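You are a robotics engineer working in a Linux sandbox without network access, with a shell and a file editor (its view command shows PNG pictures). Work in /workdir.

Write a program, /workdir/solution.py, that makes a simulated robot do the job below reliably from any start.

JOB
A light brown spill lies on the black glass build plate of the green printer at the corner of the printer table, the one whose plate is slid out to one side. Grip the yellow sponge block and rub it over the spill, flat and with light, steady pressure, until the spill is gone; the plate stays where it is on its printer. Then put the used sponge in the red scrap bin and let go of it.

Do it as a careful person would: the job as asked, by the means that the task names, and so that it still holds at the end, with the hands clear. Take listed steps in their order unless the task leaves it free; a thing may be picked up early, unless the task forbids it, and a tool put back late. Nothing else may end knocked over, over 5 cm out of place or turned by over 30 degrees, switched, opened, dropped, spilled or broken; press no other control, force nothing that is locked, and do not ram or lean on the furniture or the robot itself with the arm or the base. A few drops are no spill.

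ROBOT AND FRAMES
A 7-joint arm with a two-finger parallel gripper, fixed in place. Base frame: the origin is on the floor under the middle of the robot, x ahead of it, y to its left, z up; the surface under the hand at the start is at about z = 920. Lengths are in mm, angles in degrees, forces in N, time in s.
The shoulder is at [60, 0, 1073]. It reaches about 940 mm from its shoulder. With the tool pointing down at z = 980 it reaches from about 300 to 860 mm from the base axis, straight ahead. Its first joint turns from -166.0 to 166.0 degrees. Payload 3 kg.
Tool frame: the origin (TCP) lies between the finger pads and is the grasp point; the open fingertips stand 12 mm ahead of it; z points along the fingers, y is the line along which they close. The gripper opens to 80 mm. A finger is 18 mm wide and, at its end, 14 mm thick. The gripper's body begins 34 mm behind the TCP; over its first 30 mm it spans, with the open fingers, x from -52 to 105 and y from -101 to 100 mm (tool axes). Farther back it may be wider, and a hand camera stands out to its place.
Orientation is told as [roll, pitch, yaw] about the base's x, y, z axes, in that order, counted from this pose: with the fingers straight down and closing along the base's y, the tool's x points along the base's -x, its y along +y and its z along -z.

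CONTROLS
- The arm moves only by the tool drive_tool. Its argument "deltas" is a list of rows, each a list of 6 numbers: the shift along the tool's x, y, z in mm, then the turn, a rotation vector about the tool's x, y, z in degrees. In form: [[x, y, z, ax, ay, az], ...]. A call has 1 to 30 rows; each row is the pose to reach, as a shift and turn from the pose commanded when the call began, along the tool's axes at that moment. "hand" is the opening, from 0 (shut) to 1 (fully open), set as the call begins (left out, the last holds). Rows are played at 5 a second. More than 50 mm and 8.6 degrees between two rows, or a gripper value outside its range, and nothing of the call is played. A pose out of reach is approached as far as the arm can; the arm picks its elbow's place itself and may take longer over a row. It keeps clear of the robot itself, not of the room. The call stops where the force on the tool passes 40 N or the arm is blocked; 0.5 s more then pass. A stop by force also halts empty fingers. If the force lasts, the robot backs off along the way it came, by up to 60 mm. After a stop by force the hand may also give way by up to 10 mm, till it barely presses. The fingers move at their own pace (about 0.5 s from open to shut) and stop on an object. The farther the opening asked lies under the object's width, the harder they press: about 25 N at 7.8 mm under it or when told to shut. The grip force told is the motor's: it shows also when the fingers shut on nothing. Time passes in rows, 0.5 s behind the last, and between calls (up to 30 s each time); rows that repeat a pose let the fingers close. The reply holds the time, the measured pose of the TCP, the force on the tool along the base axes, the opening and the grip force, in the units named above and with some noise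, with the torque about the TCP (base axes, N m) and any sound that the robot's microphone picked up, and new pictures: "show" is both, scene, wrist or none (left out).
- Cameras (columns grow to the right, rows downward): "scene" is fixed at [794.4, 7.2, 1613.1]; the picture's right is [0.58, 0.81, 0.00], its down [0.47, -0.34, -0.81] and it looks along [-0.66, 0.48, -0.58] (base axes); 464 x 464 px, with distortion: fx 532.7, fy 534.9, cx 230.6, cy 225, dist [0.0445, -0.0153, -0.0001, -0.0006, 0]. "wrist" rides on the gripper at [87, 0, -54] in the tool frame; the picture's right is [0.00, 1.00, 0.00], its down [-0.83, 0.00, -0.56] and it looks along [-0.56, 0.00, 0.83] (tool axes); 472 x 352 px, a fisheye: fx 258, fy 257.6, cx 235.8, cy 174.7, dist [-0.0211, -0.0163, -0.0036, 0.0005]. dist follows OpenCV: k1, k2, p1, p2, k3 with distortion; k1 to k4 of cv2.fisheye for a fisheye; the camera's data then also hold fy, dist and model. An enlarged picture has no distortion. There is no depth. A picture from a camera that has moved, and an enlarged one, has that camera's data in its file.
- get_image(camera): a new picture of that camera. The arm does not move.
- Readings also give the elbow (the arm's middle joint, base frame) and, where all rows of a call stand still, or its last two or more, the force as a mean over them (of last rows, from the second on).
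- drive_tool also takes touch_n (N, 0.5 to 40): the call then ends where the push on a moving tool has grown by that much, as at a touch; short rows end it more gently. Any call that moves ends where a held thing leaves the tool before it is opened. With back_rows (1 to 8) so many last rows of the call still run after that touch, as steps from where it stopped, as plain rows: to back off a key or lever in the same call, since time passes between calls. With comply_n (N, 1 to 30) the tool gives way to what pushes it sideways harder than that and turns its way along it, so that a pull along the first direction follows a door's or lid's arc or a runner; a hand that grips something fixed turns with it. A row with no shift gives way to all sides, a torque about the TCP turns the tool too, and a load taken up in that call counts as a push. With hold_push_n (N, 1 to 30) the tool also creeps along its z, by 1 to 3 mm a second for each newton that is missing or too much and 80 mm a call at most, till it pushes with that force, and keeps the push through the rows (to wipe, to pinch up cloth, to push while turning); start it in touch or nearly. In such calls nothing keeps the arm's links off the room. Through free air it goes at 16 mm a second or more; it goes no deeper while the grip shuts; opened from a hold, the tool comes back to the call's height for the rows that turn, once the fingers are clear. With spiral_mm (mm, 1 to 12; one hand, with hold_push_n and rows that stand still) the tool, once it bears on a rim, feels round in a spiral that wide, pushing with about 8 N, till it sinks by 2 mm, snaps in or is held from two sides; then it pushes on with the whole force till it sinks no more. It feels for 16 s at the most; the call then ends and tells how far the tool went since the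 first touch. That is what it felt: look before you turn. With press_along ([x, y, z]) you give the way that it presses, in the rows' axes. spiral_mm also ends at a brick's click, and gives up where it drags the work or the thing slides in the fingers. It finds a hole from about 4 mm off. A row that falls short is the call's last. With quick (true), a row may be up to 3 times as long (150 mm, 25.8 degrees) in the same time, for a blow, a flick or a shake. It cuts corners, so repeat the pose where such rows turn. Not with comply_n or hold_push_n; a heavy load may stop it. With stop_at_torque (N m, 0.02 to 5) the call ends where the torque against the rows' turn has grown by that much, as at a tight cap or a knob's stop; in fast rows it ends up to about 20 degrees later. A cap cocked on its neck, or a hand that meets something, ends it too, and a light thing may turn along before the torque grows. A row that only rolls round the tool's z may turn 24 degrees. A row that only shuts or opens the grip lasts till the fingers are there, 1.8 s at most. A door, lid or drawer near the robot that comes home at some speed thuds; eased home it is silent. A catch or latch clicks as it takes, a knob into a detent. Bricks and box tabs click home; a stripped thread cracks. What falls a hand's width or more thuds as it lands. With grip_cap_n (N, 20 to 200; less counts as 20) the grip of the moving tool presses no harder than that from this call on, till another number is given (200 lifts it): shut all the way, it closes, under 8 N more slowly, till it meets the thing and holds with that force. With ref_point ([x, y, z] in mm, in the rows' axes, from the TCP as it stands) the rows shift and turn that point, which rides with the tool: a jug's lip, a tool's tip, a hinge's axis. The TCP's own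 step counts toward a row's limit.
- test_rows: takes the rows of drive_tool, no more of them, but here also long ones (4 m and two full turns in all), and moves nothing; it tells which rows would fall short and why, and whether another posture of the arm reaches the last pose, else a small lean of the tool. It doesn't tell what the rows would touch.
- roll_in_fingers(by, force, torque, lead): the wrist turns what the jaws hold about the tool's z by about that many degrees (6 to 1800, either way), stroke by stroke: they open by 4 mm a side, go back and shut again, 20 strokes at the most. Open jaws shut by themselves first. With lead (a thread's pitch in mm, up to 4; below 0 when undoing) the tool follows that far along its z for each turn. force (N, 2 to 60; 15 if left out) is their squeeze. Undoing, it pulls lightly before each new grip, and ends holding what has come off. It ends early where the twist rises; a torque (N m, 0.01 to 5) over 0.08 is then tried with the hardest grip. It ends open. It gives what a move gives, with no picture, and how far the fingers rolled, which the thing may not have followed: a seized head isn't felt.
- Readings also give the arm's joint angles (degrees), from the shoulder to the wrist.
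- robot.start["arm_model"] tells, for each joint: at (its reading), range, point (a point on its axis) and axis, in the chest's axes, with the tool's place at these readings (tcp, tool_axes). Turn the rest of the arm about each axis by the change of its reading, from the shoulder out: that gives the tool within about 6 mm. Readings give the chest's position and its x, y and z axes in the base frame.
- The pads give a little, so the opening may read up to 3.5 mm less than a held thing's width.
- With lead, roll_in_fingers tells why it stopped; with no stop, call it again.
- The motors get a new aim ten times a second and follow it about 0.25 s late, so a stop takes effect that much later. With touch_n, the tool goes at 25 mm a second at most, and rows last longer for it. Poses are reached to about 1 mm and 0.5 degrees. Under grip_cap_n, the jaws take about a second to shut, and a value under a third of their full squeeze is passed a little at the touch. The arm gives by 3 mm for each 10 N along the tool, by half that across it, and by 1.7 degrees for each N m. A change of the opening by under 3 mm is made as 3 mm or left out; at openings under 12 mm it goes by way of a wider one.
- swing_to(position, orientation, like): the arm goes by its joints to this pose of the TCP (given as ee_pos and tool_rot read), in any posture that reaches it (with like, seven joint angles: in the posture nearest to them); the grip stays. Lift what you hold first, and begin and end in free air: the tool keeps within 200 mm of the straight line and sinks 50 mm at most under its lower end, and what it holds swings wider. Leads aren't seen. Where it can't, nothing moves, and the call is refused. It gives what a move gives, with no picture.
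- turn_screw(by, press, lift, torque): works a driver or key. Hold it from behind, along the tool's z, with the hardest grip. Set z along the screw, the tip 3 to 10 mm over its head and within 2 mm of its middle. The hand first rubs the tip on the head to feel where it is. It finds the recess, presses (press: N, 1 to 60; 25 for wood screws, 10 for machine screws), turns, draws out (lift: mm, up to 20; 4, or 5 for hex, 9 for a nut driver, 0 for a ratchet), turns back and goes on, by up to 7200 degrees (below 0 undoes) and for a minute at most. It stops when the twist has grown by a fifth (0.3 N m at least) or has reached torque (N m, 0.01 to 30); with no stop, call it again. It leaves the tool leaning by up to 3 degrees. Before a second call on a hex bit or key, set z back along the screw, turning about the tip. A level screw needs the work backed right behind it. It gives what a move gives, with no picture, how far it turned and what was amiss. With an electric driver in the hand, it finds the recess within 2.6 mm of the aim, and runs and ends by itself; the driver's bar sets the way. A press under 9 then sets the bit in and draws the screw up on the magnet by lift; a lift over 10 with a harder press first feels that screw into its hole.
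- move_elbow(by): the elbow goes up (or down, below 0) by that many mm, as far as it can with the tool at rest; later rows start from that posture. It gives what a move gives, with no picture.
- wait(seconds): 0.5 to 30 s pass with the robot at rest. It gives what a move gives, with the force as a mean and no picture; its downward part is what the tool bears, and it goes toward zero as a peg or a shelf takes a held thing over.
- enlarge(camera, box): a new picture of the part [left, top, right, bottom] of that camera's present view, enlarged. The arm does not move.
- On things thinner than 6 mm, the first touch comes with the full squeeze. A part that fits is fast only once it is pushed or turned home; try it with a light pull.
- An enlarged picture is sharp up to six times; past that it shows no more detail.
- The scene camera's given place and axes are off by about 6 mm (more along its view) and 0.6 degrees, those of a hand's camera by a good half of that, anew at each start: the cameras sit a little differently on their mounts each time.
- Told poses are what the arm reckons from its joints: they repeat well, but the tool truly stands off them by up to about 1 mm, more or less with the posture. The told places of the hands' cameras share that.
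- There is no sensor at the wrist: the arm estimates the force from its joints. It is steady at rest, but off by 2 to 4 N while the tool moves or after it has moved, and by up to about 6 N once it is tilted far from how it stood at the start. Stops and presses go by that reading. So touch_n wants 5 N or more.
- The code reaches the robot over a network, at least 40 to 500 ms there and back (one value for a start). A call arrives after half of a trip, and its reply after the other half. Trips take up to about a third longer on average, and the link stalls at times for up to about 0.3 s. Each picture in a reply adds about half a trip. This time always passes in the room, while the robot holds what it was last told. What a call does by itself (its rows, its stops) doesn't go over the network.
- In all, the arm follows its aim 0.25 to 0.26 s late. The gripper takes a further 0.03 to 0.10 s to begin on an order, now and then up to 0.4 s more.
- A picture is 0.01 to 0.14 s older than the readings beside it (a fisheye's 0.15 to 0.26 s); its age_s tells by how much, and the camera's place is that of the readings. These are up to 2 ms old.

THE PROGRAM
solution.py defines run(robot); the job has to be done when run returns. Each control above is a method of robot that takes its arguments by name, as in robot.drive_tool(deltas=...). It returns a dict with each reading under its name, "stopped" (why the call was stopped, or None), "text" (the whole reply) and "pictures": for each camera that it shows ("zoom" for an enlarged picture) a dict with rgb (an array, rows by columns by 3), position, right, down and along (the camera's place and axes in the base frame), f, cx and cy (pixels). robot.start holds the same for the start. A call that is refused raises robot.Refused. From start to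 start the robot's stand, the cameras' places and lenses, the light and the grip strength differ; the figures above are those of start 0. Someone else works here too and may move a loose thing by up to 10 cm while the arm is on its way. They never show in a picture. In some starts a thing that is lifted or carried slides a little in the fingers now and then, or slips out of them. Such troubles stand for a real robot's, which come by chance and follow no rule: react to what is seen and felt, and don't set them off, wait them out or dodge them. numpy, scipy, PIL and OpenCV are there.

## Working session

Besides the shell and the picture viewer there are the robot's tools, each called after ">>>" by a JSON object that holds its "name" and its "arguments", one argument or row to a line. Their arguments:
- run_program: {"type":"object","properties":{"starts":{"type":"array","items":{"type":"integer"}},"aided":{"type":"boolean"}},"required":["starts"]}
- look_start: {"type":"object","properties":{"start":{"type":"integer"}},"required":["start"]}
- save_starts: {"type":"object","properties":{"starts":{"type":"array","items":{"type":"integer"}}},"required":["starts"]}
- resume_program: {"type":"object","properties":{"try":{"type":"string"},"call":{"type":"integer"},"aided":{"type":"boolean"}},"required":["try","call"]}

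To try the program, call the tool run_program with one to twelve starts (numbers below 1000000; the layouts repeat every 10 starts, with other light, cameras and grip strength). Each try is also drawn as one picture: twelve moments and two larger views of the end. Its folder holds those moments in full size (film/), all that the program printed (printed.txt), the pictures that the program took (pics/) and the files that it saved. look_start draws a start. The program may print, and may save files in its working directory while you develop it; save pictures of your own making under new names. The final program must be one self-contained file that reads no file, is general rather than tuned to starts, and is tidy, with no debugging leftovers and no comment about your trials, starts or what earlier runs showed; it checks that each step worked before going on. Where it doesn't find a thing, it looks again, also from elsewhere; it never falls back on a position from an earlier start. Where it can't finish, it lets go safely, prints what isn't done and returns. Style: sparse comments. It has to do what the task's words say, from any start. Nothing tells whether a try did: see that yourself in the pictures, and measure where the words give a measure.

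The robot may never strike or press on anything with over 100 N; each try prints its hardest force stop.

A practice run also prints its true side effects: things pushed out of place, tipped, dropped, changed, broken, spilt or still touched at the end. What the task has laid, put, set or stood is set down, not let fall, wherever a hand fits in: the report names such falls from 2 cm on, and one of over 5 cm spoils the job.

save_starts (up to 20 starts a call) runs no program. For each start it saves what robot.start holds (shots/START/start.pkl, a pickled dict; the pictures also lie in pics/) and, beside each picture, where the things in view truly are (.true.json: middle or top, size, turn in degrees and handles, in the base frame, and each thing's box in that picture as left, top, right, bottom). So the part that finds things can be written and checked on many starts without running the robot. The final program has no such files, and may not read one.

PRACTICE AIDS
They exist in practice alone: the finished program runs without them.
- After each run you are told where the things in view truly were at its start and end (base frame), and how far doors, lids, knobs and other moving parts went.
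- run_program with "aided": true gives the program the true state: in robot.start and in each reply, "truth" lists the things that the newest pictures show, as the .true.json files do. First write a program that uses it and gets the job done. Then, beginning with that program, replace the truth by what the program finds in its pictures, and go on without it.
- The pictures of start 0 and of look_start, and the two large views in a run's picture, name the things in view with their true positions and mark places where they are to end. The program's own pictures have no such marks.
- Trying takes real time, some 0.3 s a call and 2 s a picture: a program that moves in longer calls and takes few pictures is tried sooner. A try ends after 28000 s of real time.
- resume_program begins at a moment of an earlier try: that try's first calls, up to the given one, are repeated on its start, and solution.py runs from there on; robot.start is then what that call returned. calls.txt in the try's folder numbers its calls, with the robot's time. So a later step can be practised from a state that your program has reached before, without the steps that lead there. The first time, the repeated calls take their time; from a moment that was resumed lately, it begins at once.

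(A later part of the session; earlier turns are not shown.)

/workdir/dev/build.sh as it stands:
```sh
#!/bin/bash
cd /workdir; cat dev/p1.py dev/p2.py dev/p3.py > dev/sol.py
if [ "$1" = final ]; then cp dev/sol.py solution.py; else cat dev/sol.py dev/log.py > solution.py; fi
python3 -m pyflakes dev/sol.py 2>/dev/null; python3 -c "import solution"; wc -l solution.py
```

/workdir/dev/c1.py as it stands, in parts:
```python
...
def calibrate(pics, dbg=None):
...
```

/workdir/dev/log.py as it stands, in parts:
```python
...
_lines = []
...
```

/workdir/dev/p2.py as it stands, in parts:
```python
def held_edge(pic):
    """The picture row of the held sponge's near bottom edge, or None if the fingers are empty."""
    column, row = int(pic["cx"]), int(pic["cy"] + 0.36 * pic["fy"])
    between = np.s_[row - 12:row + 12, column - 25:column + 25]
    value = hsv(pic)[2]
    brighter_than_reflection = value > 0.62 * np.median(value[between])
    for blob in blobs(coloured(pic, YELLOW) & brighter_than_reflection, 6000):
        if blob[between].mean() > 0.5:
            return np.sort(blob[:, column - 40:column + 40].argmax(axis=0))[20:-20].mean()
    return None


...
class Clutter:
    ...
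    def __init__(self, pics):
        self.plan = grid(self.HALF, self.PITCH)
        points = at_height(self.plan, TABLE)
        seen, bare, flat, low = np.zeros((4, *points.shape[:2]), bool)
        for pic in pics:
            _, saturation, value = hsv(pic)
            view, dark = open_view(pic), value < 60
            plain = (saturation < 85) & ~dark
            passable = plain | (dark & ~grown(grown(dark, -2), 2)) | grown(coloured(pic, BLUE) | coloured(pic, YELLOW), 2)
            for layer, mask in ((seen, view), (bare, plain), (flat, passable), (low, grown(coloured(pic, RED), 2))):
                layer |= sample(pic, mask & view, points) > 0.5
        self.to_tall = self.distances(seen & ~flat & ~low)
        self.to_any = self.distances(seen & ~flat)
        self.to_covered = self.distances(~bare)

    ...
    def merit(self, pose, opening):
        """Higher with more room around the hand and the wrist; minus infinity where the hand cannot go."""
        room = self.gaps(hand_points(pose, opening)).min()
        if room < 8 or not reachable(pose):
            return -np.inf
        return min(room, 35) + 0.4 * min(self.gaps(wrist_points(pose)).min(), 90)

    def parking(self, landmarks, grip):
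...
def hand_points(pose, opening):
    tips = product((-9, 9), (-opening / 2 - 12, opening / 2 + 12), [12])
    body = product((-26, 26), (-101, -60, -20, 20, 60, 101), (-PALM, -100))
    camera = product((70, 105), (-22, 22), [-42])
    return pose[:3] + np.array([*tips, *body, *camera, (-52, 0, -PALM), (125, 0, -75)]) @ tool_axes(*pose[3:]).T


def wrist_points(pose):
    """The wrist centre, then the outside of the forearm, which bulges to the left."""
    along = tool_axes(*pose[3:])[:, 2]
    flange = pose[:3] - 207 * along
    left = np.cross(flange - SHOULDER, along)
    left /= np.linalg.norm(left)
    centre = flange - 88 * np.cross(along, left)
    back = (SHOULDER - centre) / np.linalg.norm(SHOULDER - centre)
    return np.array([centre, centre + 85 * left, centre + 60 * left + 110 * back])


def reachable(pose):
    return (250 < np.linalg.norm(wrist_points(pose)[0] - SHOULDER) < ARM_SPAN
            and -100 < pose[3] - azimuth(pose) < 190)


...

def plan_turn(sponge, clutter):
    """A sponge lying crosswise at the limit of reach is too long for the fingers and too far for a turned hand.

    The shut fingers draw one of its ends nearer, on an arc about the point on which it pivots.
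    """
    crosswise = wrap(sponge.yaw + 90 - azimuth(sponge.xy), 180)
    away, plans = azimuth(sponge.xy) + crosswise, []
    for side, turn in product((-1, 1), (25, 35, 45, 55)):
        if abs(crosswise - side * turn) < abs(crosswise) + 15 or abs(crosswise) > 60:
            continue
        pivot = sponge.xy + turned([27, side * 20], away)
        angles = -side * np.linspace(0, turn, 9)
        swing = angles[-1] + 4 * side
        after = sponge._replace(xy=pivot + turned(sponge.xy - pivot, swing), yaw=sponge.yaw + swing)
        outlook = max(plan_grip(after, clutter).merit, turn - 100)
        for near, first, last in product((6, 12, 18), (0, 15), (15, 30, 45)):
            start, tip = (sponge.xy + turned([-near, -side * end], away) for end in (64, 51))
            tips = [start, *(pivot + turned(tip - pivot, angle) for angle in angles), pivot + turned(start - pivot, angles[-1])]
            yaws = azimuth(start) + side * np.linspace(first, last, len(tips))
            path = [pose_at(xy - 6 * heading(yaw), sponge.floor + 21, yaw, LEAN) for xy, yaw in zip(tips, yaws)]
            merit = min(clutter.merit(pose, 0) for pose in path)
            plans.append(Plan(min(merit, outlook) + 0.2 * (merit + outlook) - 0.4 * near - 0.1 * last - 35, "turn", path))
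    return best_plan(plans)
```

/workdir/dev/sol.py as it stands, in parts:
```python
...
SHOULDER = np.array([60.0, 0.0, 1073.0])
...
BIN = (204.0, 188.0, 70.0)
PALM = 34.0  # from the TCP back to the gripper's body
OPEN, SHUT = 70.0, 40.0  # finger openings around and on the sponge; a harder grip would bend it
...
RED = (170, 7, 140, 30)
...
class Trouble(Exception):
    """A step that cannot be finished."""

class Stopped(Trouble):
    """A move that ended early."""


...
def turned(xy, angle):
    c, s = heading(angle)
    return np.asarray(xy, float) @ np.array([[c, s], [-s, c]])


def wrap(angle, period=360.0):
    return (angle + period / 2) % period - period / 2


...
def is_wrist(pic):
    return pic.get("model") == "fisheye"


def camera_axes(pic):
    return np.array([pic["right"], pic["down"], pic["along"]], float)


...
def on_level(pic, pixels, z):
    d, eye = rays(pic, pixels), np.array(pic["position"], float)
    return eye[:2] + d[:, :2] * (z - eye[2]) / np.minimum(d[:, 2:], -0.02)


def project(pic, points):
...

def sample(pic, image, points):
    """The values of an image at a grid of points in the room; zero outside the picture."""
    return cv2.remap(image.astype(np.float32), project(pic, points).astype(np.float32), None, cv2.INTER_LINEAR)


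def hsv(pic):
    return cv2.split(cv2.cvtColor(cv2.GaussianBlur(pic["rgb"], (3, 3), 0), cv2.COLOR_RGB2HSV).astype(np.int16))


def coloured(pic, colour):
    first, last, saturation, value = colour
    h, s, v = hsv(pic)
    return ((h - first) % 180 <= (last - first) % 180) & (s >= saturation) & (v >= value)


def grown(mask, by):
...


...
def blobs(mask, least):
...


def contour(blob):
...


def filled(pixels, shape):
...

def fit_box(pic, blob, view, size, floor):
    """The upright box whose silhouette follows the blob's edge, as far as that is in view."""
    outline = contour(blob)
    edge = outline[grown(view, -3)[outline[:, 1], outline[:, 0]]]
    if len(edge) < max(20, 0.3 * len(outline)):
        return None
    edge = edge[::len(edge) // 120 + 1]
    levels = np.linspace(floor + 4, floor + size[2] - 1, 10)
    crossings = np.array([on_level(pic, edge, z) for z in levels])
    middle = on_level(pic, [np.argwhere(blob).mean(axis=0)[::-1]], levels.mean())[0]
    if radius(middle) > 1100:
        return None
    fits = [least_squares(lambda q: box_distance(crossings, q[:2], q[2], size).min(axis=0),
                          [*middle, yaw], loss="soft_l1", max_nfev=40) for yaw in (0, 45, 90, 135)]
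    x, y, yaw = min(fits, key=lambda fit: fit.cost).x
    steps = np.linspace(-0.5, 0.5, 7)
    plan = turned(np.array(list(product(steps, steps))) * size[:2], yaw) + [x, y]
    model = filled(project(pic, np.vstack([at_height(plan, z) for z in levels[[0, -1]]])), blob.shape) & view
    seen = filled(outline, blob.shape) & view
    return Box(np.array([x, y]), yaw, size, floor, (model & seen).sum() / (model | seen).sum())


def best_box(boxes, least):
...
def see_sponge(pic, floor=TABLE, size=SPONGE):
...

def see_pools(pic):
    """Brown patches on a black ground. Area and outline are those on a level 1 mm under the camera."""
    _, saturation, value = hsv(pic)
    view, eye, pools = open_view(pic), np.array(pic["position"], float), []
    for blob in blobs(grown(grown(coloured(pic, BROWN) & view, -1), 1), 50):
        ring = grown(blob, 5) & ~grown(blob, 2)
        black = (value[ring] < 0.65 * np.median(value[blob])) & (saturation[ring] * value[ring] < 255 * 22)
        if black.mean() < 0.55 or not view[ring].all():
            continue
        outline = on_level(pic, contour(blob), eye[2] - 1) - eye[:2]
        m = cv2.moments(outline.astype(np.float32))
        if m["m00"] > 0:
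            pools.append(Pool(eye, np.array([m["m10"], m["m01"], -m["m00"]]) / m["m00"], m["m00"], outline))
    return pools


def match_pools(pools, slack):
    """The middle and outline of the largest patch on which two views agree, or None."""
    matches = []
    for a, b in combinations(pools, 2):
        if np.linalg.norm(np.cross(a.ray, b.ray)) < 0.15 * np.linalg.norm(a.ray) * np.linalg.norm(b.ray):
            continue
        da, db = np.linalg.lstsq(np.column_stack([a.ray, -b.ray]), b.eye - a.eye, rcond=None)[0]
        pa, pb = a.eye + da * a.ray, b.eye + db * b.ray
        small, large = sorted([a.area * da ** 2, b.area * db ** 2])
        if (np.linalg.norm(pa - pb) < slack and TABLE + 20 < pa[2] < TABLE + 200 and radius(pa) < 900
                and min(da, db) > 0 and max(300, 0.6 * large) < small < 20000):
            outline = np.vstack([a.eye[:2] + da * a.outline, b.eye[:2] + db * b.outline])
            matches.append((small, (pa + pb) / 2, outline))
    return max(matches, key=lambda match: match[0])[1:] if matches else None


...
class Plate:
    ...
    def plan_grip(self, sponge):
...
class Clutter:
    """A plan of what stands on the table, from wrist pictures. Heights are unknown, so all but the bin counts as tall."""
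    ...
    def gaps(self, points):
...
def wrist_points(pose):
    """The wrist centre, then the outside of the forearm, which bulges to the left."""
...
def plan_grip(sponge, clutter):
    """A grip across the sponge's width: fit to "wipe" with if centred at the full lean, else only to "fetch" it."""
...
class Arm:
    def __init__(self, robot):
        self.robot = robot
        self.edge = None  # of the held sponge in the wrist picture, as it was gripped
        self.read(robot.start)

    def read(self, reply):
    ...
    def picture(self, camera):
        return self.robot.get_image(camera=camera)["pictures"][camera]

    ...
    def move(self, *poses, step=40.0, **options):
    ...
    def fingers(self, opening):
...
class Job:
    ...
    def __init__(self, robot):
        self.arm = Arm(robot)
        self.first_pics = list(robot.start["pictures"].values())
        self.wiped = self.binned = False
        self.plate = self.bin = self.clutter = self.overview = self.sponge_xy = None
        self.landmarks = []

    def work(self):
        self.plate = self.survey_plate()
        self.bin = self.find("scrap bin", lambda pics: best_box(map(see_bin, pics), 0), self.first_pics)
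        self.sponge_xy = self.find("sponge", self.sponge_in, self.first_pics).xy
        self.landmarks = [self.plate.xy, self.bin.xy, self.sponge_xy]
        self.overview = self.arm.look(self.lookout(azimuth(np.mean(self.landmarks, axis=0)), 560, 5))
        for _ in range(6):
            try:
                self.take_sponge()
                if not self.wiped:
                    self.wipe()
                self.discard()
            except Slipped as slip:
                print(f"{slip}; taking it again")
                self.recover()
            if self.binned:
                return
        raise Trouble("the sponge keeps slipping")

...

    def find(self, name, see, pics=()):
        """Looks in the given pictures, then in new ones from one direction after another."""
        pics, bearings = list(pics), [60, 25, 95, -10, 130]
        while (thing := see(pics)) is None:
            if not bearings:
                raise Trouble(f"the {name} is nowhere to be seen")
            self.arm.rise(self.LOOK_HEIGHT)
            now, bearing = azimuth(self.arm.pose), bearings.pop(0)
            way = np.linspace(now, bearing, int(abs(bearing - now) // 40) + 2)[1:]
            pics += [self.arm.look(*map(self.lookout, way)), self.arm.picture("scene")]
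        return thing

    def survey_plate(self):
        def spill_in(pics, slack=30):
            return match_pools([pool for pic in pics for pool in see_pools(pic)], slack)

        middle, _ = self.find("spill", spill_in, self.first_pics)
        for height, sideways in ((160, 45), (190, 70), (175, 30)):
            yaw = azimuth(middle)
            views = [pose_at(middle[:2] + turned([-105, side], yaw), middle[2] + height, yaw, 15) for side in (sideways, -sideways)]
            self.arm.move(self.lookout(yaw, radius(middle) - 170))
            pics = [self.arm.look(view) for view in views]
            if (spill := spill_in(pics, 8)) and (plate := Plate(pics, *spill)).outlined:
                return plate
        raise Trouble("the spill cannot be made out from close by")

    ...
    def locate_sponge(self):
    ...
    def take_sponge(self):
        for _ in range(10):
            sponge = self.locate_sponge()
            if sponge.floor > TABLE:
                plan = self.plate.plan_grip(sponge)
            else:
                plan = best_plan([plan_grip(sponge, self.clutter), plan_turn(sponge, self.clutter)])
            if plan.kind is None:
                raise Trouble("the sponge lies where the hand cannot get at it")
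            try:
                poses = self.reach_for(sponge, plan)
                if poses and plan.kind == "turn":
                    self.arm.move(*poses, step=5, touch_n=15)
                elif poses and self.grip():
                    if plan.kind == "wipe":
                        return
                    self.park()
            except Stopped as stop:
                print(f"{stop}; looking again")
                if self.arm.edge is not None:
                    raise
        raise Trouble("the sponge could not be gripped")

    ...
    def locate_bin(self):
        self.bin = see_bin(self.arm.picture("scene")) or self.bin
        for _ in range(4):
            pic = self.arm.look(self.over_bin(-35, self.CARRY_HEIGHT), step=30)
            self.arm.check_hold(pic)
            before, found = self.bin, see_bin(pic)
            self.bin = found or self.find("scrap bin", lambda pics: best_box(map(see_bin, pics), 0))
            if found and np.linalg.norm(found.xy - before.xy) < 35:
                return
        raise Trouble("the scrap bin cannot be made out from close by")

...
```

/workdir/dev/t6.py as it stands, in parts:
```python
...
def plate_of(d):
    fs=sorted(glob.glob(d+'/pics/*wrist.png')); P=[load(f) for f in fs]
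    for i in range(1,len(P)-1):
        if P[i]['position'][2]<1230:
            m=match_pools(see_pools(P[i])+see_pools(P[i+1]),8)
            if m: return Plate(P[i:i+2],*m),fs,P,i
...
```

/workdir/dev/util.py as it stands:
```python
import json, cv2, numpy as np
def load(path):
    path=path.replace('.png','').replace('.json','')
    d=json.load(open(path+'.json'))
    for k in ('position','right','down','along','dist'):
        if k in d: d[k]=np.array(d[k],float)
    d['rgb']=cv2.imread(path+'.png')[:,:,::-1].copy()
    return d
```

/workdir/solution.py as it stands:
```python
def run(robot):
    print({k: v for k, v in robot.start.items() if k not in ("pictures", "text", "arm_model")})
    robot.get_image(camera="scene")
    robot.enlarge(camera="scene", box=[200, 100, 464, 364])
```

View /tmp/m.png

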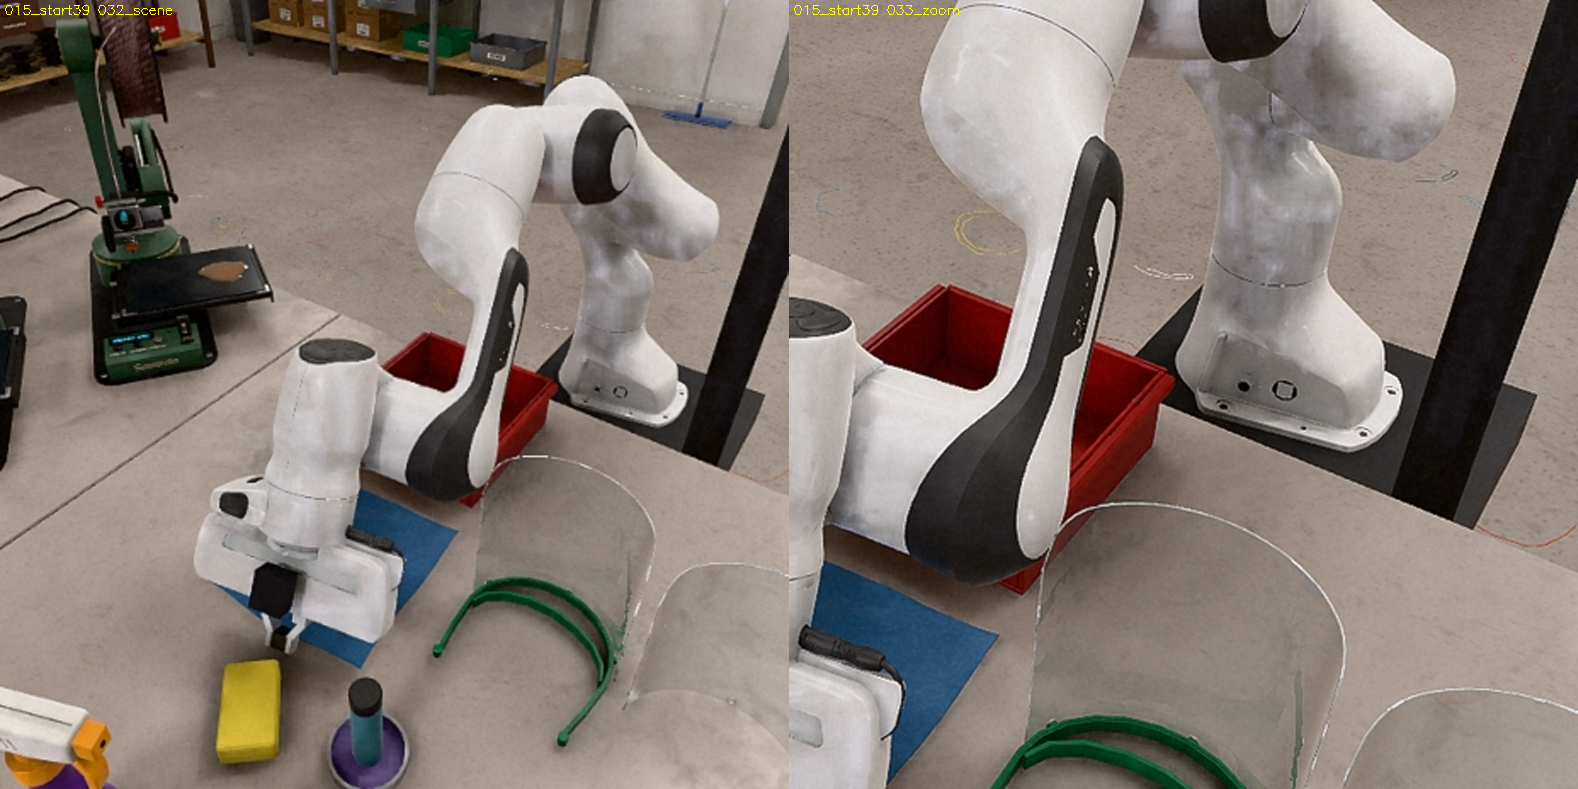

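```bash
cd /workdir; cat > dev/fk.py <<'E'
import pickle, sys, numpy as np
sys.path.insert(0,'dev')
from sol import *
from util import load
np.set_printoptions(precision=2,suppress=True,linewidth=200)
M=pickle.load(open('shots/0/start.pkl','rb'))['arm_model']
def fk(q):
    P=np.array(M['point']+[M['tcp']]); A=np.array(M['axis'])
    for i in range(7):
        R=Rotation.from_rotvec(A[i]*(q[i]-M['at'][i]),degrees=True).as_matrix()
        P[i+1:]=(P[i+1:]-P[i])@R.T+P[i]; A[i+1:]=A[i+1:]@R.T
    return P+[0,0,1073],A
if __name__=='__main__':
    P,A=fk([78.6, 45.6, 14.1, 81.8, -3.7, 24.2, -14.0]); print(P,A[5])
    pose=np.array([57.7,817.1,941.8,102.9,30.4]); print(wrist_points(pose))
    z=load('runs/015_start39/pics/032_scene')
    for k in (0,85,110,130,150): print(k,P[4]+k*A[5],project(z,P[4]+k*A[5])*1.7)
    import glob
    for d in ('014_start39','014_start33','014_start29','014_start36'):
        Pc=[load(f) for f in sorted(glob.glob(f'runs/{d}/pics/*wrist.png'))]
        i=[k for k,p in enumerate(Pc) if abs(p['position'][1]-690)<30 and p['position'][2]>1160][0]
        c=Clutter(Pc[i-1:i+1]); print(d,c.gaps(np.array([P[4]+k*A[5] for k in (0,85,130)])), c.gaps(wrist_points(pose)))
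    im=np.dstack([(c.to_tall==0),(c.to_any==0),(c.to_covered==0)]).astype(np.uint8)*255
    for p in [P[4],P[4]+130*A[5],[-54,630]]: cv2.circle(im,(int((p[1]+1150)/5),int((p[0]+1150)/5)),1,(0,255,0),-1)
    cv2.imwrite('/tmp/m.png',cv2.resize(im[160:330,290:460],None,fx=5,fy=5,interpolation=0))
E
python3 dev/fk.py; python3 - <<'E'
import json
for t in json.load(open('/workdir/shots/6/pics/000_scene.true.json'))if isinstance(json.load(open('/workdir/shots/6/pics/000_scene.true.json')),list) else json.load(open('/workdir/shots/6/pics/000_scene.true.json')).values(): 
    if 'visor' in str(t) or 'headband' in str(t): print(str(t)[:300])
E
```

```text
[[  60.      0.   1073.  ]
 [  60.      0.   1073.  ]
 [ 104.65  221.35 1294.12]
 [  95.99  280.15 1236.86]
 [  76.76  638.36 1077.11]
 [  76.76  638.36 1077.11]
 [  68.84  767.63 1027.96]
 [  57.46  816.92  941.71]] [-0.99 -0.01  0.12]
[[  73.46  638.47 1077.57]
 [ -10.68  640.15 1089.56]
 [  11.75  529.68 1085.25]]
0 [  76.76  638.36 1077.11] [383.67 420.87]
85 [  -7.59  637.2  1087.52] [455.35 447.14]
110 [ -32.4   636.86 1090.59] [478.29 455.55]
130 [ -52.25  636.59 1093.04] [497.33 462.54]
150 [ -72.09  636.32 1095.49] [517.01 469.76]
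014_start39 [59.92 53.94 15.98] [59.92 52.95 54.92]
014_start33 [143.94  59.92  26.97] [143.94  58.94 136.98]
014_start29 [128.94  45.98   7.  ] [128.94  43.94 119.  ]
014_start36 [135.91  54.92  21.97] [135.91  53.94 136.98]
```

View /tmp/m.png

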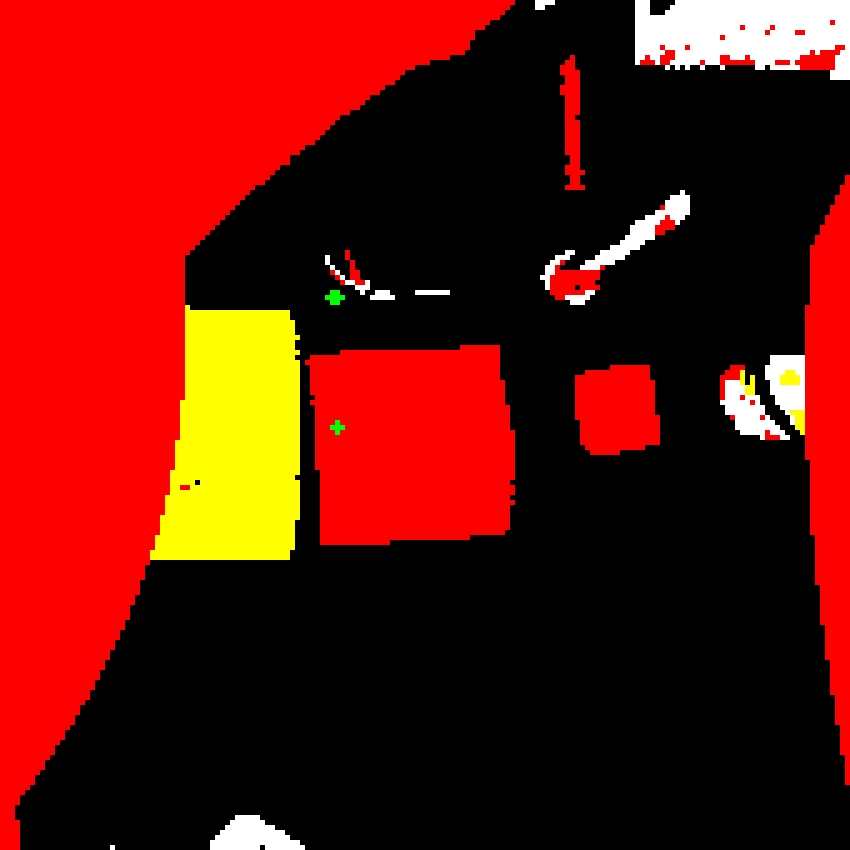

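```bash
cd /workdir; for d in runs/013_* runs/014_*; do echo -n "${d: -2}: "; grep "pic wrist edge [0-9]" $d/log.txt | awk '{printf "%.0f ", $4}'; echo; done
```

```text
21: 201 199 190 192 193 196 197 197 197 198 193 196 198 207 195 191 195 
23: 232 230 223 223 210 209 198 196 203 204 207 208 207 201 203 211 217 197 200 198 198 199 199 197 198 197 199 197 199 198 199 199 199 198 
24: 194 194 186 184 187 187 187 188 189 187 189 196 200 185 184 186 
25: 209 205 195 194 198 198 198 196 197 199 207 211 194 194 193 194 195 
26: 229 229 223 224 209 208 199 199 203 203 203 204 202 203 209 214 200 200 201 201 202 
27: 215 210 209 205 204 207 207 208 208 208 209 205 208 210 217 223 206 207 207 205 207 
28: 208 208 200 200 204 204 204 205 205 205 204 211 216 203 203 203 202 203 
29: 223 218 218 214 215 206 206 196 195 200 201 207 216 196 195 197 195 199 
30: 
31: 212 213 208 205 209 210 210 208 210 216 218 221 213 210 210 208 212 
32: 206 204 193 197 200 200 207 215 198 197 200 199 201 
33: 239 240 231 231 218 220 207 207 211 211 212 212 212 212 212 211 211 212 216 224 208 208 208 208 209 209 209 
34: 196 191 180 180 184 185 186 183 184 188 195 199 182 181 182 
35: 194 194 189 184 189 189 188 190 195 200 186 185 187 187 188 
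36: 234 234 221 226 210 212 203 196 206 206 205 204 207 209 215 221 198 199 200 200 201 
37: 206 205 196 196 196 196 195 199 199 200 200 199 201 206 213 196 196 197 
38: 207 204 198 199 203 203 202 204 203 203 204 207 216 200 200 200 
39: 211 209 201 200 204 204 205 206 205 205 208 214 218 203 204 202 203 202 202 204 
```

```bash
cd /workdir; cp dev/p1.py dev/p1.bak; cp dev/p2.py dev/p2.bak; cp dev/p3.py dev/p3.bak; python3 - <<'E'
def sub(s, a, b):
    assert s.count(a) == 1, (s.count(a), a)
    return s.replace(a, b)
s=open('dev/p1.py').read()
s=sub(s,'''PALM = 34.0''','''PAD_TIPS = np.array([[9, -44.5, 8], [9, 44.5, 8]])  # of the wide open fingers, in the tool frame
PALM = 34.0''')
s=sub(s,'''def sample(pic''','''def shifted(pic, shift):
    return {**pic, "position": pic["position"] + shift @ camera_axes(pic)} if is_wrist(pic) else pic


def sample(pic''')
s=sub(s,'''def fit_box(''','''def see_camera_shift(pics, tips):
    """How far the hand camera sits off its told place, in its own axes, from the black finger pads.

    The pads stay dark in all pictures while the ground behind them changes. tips is their place in the first.
    """
    pics = [pic for pic in pics if is_wrist(pic)]
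    value, seen = np.max([hsv(pic)[2] for pic in pics], axis=0), []
    for column, row in project(pics[0], tips).astype(int):
        window = np.zeros(value.shape, bool)
        window[row - 30:row + 70, column - 50:column + 50] = True
        pads = blobs(grown(grown(window & (value < 0.45 * np.percentile(value[window], 70)), -2), 2), 500)
        if len(pics) < 3 or not pads:
            return None
        rows, columns = np.nonzero(pads[0])
        front = columns[rows < rows.min() + 14]
        top = pads[0][:, int(front.mean()) - 6:int(front.mean()) + 7].argmax(axis=0).mean()
        seen.append([front.mean(), top, len(front) / 14])
    seen = np.array(seen)
    fit = least_squares(lambda shift: (project(shifted(pics[0], shift), tips) - seen[:, :2]).ravel(), np.zeros(3))
    clean = np.allclose(seen[:, 2] / np.ptp(seen[:, 0]), 0.125, rtol=0.15) and np.abs(fit.fun).max() < 2.5
    return fit.x if clean else None


def fit_box(''')
s=sub(s,"on_level(pic, contour(blob), eye[2] - 1) - eye[:2]","on_level(pic, contour(filled(contour(blob), blob.shape)), eye[2] - 1) - eye[:2]")
open('dev/p1.py','w').write(s)

s=open('dev/p2.py').read()
s=sub(s,"brighter_than_reflection, 6000)","brighter_than_reflection, 4000)")
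s=sub(s,'''            for layer, mask in ((seen, view), (bare, plain), (flat, passable), (low, grown(coloured(pic, RED), 2))):
''','''            red = [filled(contour(blob), view.shape) for blob in blobs(coloured(pic, RED) & view, 1200)]
            bin_ = grown(sum(red, np.zeros_like(view)), 4)
            for layer, mask in ((seen, view), (bare, plain), (flat, passable), (low, bin_)):
''')
s=sub(s,'''        room = self.gaps(hand_points(pose, opening)).min()
        if room < 8 or not reachable(pose):
            return -np.inf
        return min(room, 35) + 0.4 * min(self.gaps(wrist_points(pose)).min(), 90)
''','''        hand, wrist = self.gaps(hand_points(pose, opening)).min(), self.gaps(wrist_points(pose)).min()
        if min(hand, wrist) < 8 or not reachable(pose):
            return -np.inf
        return min(hand, 35) + 0.8 * min(wrist, 50)
''')
s=sub(s,'''    return np.array([centre, centre + 85 * left, centre + 60 * left + 110 * back])
''','''    return np.array([*np.linspace(centre, centre + 130 * left, 9), centre + 110 * (left + back)])
''')
s=sub(s,"def plan_turn(sponge, clutter):","def plan_turn(sponge, clutter, deeper=0.0):")
s=sub(s,"turned([-near, -side * end], away)","turned([deeper - near, -side * end], away)")
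open('dev/p2.py','w').write(s)

s=open('dev/p3.py').read()
s=sub(s,'''        self.edge = None  # of the held sponge in the wrist picture, as it was gripped
''','''        self.edge = None  # of the held sponge in the wrist picture, as it was gripped
        self.camera_shift = np.zeros(3)
''')
s=sub(s,'''        return self.robot.get_image(camera=camera)["pictures"][camera]''','''        return shifted(self.robot.get_image(camera=camera)["pictures"][camera], self.camera_shift)''')
s=sub(s,'''        self.first_pics = list(robot.start["pictures"].values())
        self.wiped''','''        self.wiped''')
s=sub(s,'''        self.plate = self.survey_plate()
        self.bin = self.find("scrap bin", lambda pics: best_box(map(see_bin, pics), 0), self.first_pics)
        self.sponge_xy = self.find("sponge", self.sponge_in, self.first_pics).xy
''','''        pics = self.calibrate()
        self.plate = self.survey_plate(pics)
        self.bin = self.find("scrap bin", bin_in, pics)
        self.sponge_xy = self.find("sponge", self.sponge_in, pics).xy
''')
s=sub(s,'''self.find("scrap bin", lambda pics: best_box(map(see_bin, pics), 0))''','''self.find("scrap bin", bin_in, [])''')
s=sub(s,'''    def find(self, name, see, pics=()):
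        """Looks in the given pictures, then in new ones from one direction after another."""
        pics, bearings = list(pics), [60, 25, 95, -10, 130]
''','''    def find(self, name, see, pics):
        """Looks in the given pictures, then adds new ones from one direction after another."""
        bearings = [90, 55, 20, 105, 0]
''')
s=sub(s,'''    def survey_plate(self):
        def spill_in(pics, slack=30):
            return match_pools([pool for pic in pics for pool in see_pools(pic)], slack)

        middle, _ = self.find("spill", spill_in, self.first_pics)
''','''    def calibrate(self):
        """Corrects the hand camera's place and returns the pictures taken on the way."""
        arm = self.arm
        arm.fingers(80)
        tips = arm.pose[:3] + PAD_TIPS @ arm.axes.T
        pics = [arm.picture("wrist"), arm.picture("scene")]
        try:
            arm.camera_shift = self.find("pair of finger pads", lambda pics: see_camera_shift(pics, tips), pics)
        except Unseen as trouble:
            print(f"{trouble}; taking the hand camera's place as told")
        return [shifted(pic, arm.camera_shift) for pic in pics]

    def survey_plate(self, first_pics):
        middle, _ = self.find("spill", spill_in, first_pics)
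''')
s=sub(s,'''raise Trouble(f"the {name} is nowhere to be seen")''','''raise Unseen(f"the {name} is nowhere to be seen")''')
s=sub(s,'''        for _ in range(10):
            sponge = self.locate_sponge()
''','''        turned_from, deeper = None, 0
        for _ in range(10):
            sponge = self.locate_sponge()
            missed = turned_from is not None and abs(wrap(sponge.yaw - turned_from, 180)) < 6
            turned_from, deeper = None, (deeper + 6) * missed
''')
s=sub(s,"plan_turn(sponge, self.clutter)","plan_turn(sponge, self.clutter, deeper)")
s=sub(s,'''                    self.arm.move(*poses, step=5, touch_n=15)
''','''                    self.arm.move(*poses, step=5, touch_n=15)
                    turned_from = sponge.yaw
''')
open('dev/p3.py','w').write(s)
s=open('dev/p1.py').read()
s=sub(s,'''class Stopped(Trouble):''','''class Unseen(Trouble):
    """A thing that no picture shows."""


class Stopped(Trouble):''')
s=sub(s,'''def see_pools(pic):''','''def bin_in(pics):
    return best_box(map(see_bin, pics), 0)


def see_pools(pic):''')
s=sub(s,'''def match_pools(pools, slack):
    """The middle and outline of the largest patch on which two views agree, or None."""
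    matches = []
    for a, b in combinations(pools, 2):''','''def spill_in(pics, slack=30):
    """The middle and outline of the largest patch on which two views agree, or None."""
    matches = []
    for a, b in combinations([pool for pic in pics for pool in see_pools(pic)], 2):''')
open('dev/p1.py','w').write(s)
E
sed -i 's/match_pools(see_pools(P\[i\])+see_pools(P\[i+1\]),8)/spill_in(P[i:i+2],8)/' dev/t6.py
cat >> dev/log.py <<'E'
_cal = Job.calibrate
def _c(self):
    r = _cal(self); _lines.append(f"SHIFT {self.arm.camera_shift.round(1)} pics {len(r)}"); return r
Job.calibrate = _c
E
dev/build.sh
cat > dev/c5.py <<'E'
import sys, pickle
sys.path.insert(0,'dev')
import sol
from sol import *
np.set_printoptions(precision=1,suppress=True,linewidth=200)
D=pickle.load(open('/tmp/D.pkl','rb'))
def tips_of(pic):
    A=camera_axes(pic); s,c=0.5616,0.8274
    T=np.array([[0,1,0],[-c,0,-s],[-s,0,c]])
    return pic['position']+(PAD_TIPS-[87,0,-54])@T.T@A
_ac=np.allclose
W=[]
def ac(a,b,**k): W.append(a); return _ac(a,b,**k)
np.allclose=ac
out=[];E=[]
for d,off,P,i0,o in D:
    q=see_camera_shift(P[:i0+4],tips_of(P[0])); w=W[-1]
    q3=see_camera_shift([P[0],P[i0+1],P[i0+3]],tips_of(P[0])); w3=W[-1]
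    q4=see_camera_shift([P[0],P[i0+1],P[i0]],tips_of(P[0])); w4=W[-1]
    Q=[shifted(p,q) for p in P]
    e=np.r_[see_sponge(Q[i0+3]).xy-off-[60,890],see_sponge(Q[i0+4]).xy-off-[60,890],spill_in(Q[i0:i0+2],8)[0]-[*off,0]-[557,411,990]]; E.append(e)
    print(d[-7:],q,(w*1000).round(),None if q3 is None else q3-q,(w3*1000).round(),None if q4 is None else q4-q,(w4*1000).round(),e)
    out.append((d,off,Q,i0))
print(np.mean(E,0),np.std(E,0))
pickle.dump(out,open('/tmp/Q.pkl','wb'))
E
python3 dev/c5.py
```

```text
885 solution.py
_start0 [-0.1  0.3 -1.4] [113. 114.] [ 0.   0.1 -0.1] [113. 118.] [ 0.   0.1 -0.2] [113. 117.] [ 2.2  0.6  2.2 -1.7  1.4  0.2 -0.6]
start22 [-1.5  0.4  1.4] [108. 123.] [0.  0.1 0.1] [109. 114.] None [100.  83.] [-2.5 -2.1 -0.9 -1.7 -3.6 -0.5  0.1]
start21 [0.9 2.9 4.3] [115. 120.] [ 0.   0.  -0.1] [115. 111.] None [105. 159.] [ 0.1 -2.2  2.7 -3.4 -0.1 -2.1 -0. ]
start23 [-1.5  0.9  0.7] [114. 120.] [ 0.1  0.1 -0.1] [115. 121.] None [106. 130.] [ 1.8 -0.4  1.4 -1.3  2.6  1.2 -1.4]
start24 [-4.   3.3  2.8] [118. 112.] [0.  0.  0.1] [119. 109.] [0.  0.  0.1] [118. 120.] [-0.3 -2.2  0.4 -1.8 -2.3 -1.1  0.2]
start25 [-1.8 -1.5 -0.1] [110. 116.] [ 0. -0. -0.] [111. 115.] [-0.  -0.1 -0. ] [111. 114.] [ 1.5 -0.1  2.7 -1.9  1.2  0.1 -1.1]
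start26 [1.7 1.9 1.7] [111. 114.] [0.1 0.  0. ] [115. 113.] [ 0.   0.  -0.1] [114. 113.] [-0.3 -2.9  1.3 -1.3 -1.6  0.9 -2.1]
start27 [1.2 1.6 4.8] [115. 118.] [0. 0. 0.] [117. 117.] [ 0. -0. -0.] [115. 117.] [ 2.3 -0.2  0.4  3.  -0.1 -1.9  1.3]
start28 [-0.7  1.2  1.7] [109. 114.] [ 0.   0.  -0.1] [108. 117.] None [107. 160.] [ 1.2 -3.8  1.7 -3.6 -0.9 -4.2 -1.1]
start29 [ 4.   2.2 -8.6] [122. 115.] [ 0.1  0.  -0.3] [122. 121.] None [129. 158.] [ 0.7 -0.7  1.  -4.6  0.5  0.9 -4.6]
start30 [2.2 3.9 7.7] [109. 120.] [-0.  -0.  -0.1] [109. 120.] [-0.1 -0.1 -0.1] [116. 107.] [ 0.6 -5.1  0.6 -2.6 -2.7 -3.9 -0.8]
start31 [ 3.4  0.  -9.2] [115. 124.] [ 0. -0.  0.] [115. 124.] [ 0.  -0.   0.1] [115. 123.] [ 2.9 -2.4  4.  -1.8  1.6 -3.4 -0.2]
start32 [-1.6  1.2 -6.7] [122. 113.] [ 0.1  0.  -0.4] [123. 119.] None [108. 154.] [ 2.9 -0.1  3.  -5.1  3.5 -0.2 -4.6]
start33 [-0.3 -1.   8.6] [112. 112.] [ 0.1 -0.  -0. ] [113. 108.] [ 0.1 -0.1 -0.1] [113. 119.] [ 0.3 -1.3  0.4 -1.2 -1.5 -0.3 -0.7]
start34 [-0.6  4.2  3.1] [111. 121.] [0.  0.  0.1] [112. 121.] [0.  0.  0.1] [110. 122.] [ 0.1 -2.9  1.1 -1.5 -2.6 -0.4 -0.9]
start35 [-3.4  3.5 -1.8] [114. 114.] [ 0.1 -0.   0. ] [116. 113.] [ 0.  -0.   0.2] [113. 114.] [ 0.5 -0.6  1.9 -2.7 -1.1 -1.1 -1.2]
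start36 [-1.8 -4.2 -9.3] [122. 120.] [ 0.1 -0.  -0.2] [122. 120.] None [126. 167.] [-0.5  1.7 -2.4  3.2  0.6  0.6 -0.5]
start37 [ 0.5  2.5 -2.5] [120. 122.] [ 0. -0.  0.] [121. 121.] [-0.   0.   0.2] [110. 123.] [-0.2 -1.8  1.2 -3.1 -5.3 -4.5  3. ]
start38 [ 1.4  0.4 -2.2] [114. 119.] [ 0.1  0.1 -0.2] [116. 112.] None [103. 128.] [ 2.1 -0.3  2.  -0.8 -1.3 -3.3  1.4]
start39 [-1.6  4.4  3.9] [107. 121.] [ 0.   0.1 -0.1] [107. 114.] None [121. 141.] [-0.   0.2  1.  -1.3  1.1  1.5 -2.1]
[ 0.8 -1.3  1.3 -1.8 -0.5 -1.1 -0.8] [1.3 1.6 1.4 2.  2.1 1.9 1.7]
```

```bash
cd /workdir; sed -i 's/0.125, rtol=0.15/0.116, rtol=0.14/; s/\[\[9, -44.5, 8\], \[9, 44.5, 8\]\]/[[9, -44, 8], [9, 44, 8]]/' dev/p1.py; dev/build.sh; python3 dev/c5.py | tail -1
cat > dev/c6.py <<'E'
import sys, pickle
sys.path.insert(0,'dev')
from sol import *
np.set_printoptions(precision=0,suppress=True,linewidth=200)
def show(p,o,c):
    if not p.kind: return 'none'
    op=0 if p.kind=='turn' else OPEN
    return f"{p.kind} {p.merit:.0f} {' '.join(str((q-[*o,0,0,0])[[0,1,3,4]]) for q in p.poses[:1]+p.poses[1:][-1:])} hand {min(c.gaps(hand_points(q,op)).min() for q in p.poses):.0f} wrist {min(c.gaps(wrist_points(q)).min() for q in p.poses):.0f} bulge x {min(wrist_points(q)[8,0] for q in p.poses)-o[0]:.0f} span {max(np.linalg.norm(wrist_points(q)[0]-SHOULDER) for q in p.poses):.0f}"
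for d,o,P,i0 in pickle.load(open('/tmp/Q.pkl','rb')):
    c=Clutter(P[i0+2:i0+4]); s=see_sponge(P[i0+3])
    if o[0]==0 or d[-2:] in ('21','22'): print(d[-2:],s.xy-o,show(plan_grip(s,c),o,c),'|',show(plan_turn(s,c),o,c))
    if d[-2:] in ('39','33','21','22'):
        for yaw,xy in ((160,(50,883)),(150,(42,883)),(140,(35,881)),(130,(28,880))):
            s=s._replace(xy=o+xy,yaw=yaw); print('     ',yaw,show(plan_grip(s,c),o,c),'|',show(plan_turn(s,c),o,c))
E
python3 dev/c6.py
```

```text
885 solution.py
[ 0.8 -0.8  1.3 -0.9  0.3 -0.5 -1.2] [1.3 1.6 1.4 2.  2.1 1.9 1.8]
t0 [ 62. 891.] none | turn 14 [128. 884. 101.  30.] [ 73. 823. 131.  30.] hand 53 wrist 45 bulge x -11 span 710
22 [ 57. 888.] none | turn 59 [122. 887.  97.  30.] [ 86. 831. 127.  30.] hand 63 wrist 46 bulge x -17 span 668
      160 wipe 70 [ 50. 883. 152.  30.] hand 57 wrist 72 bulge x 9 span 709 | turn 43 [109. 850.  98.  30.] [ 80. 828. 128.  30.] hand 55 wrist 30 bulge x -28 span 633
      150 wipe 73 [ 42. 883. 150.  30.] hand 54 wrist 63 bulge x -1 span 705 | turn 31 [ 95. 840.  99.  30.] [ 63. 824. 129.  30.] hand 47 wrist 20 bulge x -38 span 627
      140 wipe 71 [ 35. 881. 140.  30.] hand 50 wrist 47 bulge x -22 span 687 | turn -7 [ 81. 829. 100.  30.] [ 46. 820. 130.  30.] hand 39 wrist 10 bulge x -48 span 623
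      130 wipe 59 [ 28. 880. 138.  30.] hand 39 wrist 36 bulge x -31 span 683 | none
21 [ 60. 888.] none | turn 42 [125. 887.  94.  30.] [ 75. 824. 124.  30.] hand 58 wrist 30 bulge x -28 span 677
      160 none | turn 33 [109. 849.  95.  30.] [ 80. 828. 125.  30.] hand 51 wrist 20 bulge x -38 span 640
      150 wipe 65 [ 46. 880. 142.  30.] hand 61 wrist 48 bulge x -11 span 700 | turn 20 [ 95. 840.  95.  30.] [ 63. 824. 125.  30.] hand 43 wrist 10 bulge x -48 span 631
      140 wipe 67 [ 35. 881. 148.  30.] hand 54 wrist 47 bulge x -13 span 707 | none
      130 wipe 53 [ 31. 876. 138.  30.] hand 44 wrist 32 bulge x -31 span 687 | none
23 [ 62. 890.] none | turn 15 [126. 889.  86.  30.] [ 77. 826. 131.  30.] hand 57 wrist 32 bulge x -23 span 712
26 [ 60. 888.] none | turn 18 [123. 887.  86.  30.] [ 75. 824. 131.  30.] hand 58 wrist 37 bulge x -25 span 709
29 [ 61. 890.] none | turn 21 [127. 884. 101.  30.] [ 72. 821. 131.  30.] hand 55 wrist 50 bulge x -12 span 709
30 [ 61. 885.] none | turn 29 [126. 885. 101.  30.] [ 76. 821. 131.  30.] hand 59 wrist 45 bulge x -8 span 710
33 [ 60. 889.] none | turn 17 [124. 888.  86.  30.] [ 76. 825. 131.  30.] hand 55 wrist 35 bulge x -24 span 711
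      160 none | turn 19 [109. 850. 102.  30.] [ 81. 828. 132.  30.] hand 54 wrist 40 bulge x -17 span 679
      150 none | turn 10 [ 96. 840. 103.  30.] [ 63. 824. 133.  30.] hand 44 wrist 30 bulge x -27 span 676
      140 fetch 39 [ 53. 866. 132.  30.] hand 53 wrist 44 bulge x -14 span 709 | turn -13 [ 82. 829. 104.  30.] [ 47. 820. 134.  30.] hand 42 wrist 21 bulge x -37 span 673
      130 fetch 39 [ 43. 862. 138.  30.] hand 56 wrist 44 bulge x -14 span 711 | turn -123 [ 66. 821. 105.  30.] [ 30. 819. 135.  30.] hand 29 wrist 10 bulge x -48 span 673
36 [ 59. 892.] none | turn 18 [126. 886. 101.  30.] [ 71. 824. 131.  30.] hand 53 wrist 45 bulge x -13 span 712
39 [ 60. 891.] none | turn 17 [126. 884. 101.  30.] [ 72. 822. 131.  30.] hand 55 wrist 40 bulge x -13 span 710
      160 none | turn 20 [109. 850. 102.  30.] [ 81. 828. 132.  30.] hand 55 wrist 41 bulge x -17 span 679
      150 none | turn 12 [ 96. 840. 103.  30.] [ 63. 824. 133.  30.] hand 47 wrist 30 bulge x -27 span 676
      140 fetch 40 [ 53. 866. 132.  30.] hand 57 wrist 45 bulge x -14 span 709 | turn -7 [ 82. 829. 104.  30.] [ 47. 820. 134.  30.] hand 36 wrist 20 bulge x -37 span 673
      130 fetch 40 [ 43. 862. 138.  30.] hand 58 wrist 45 bulge x -14 span 711 | none
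```

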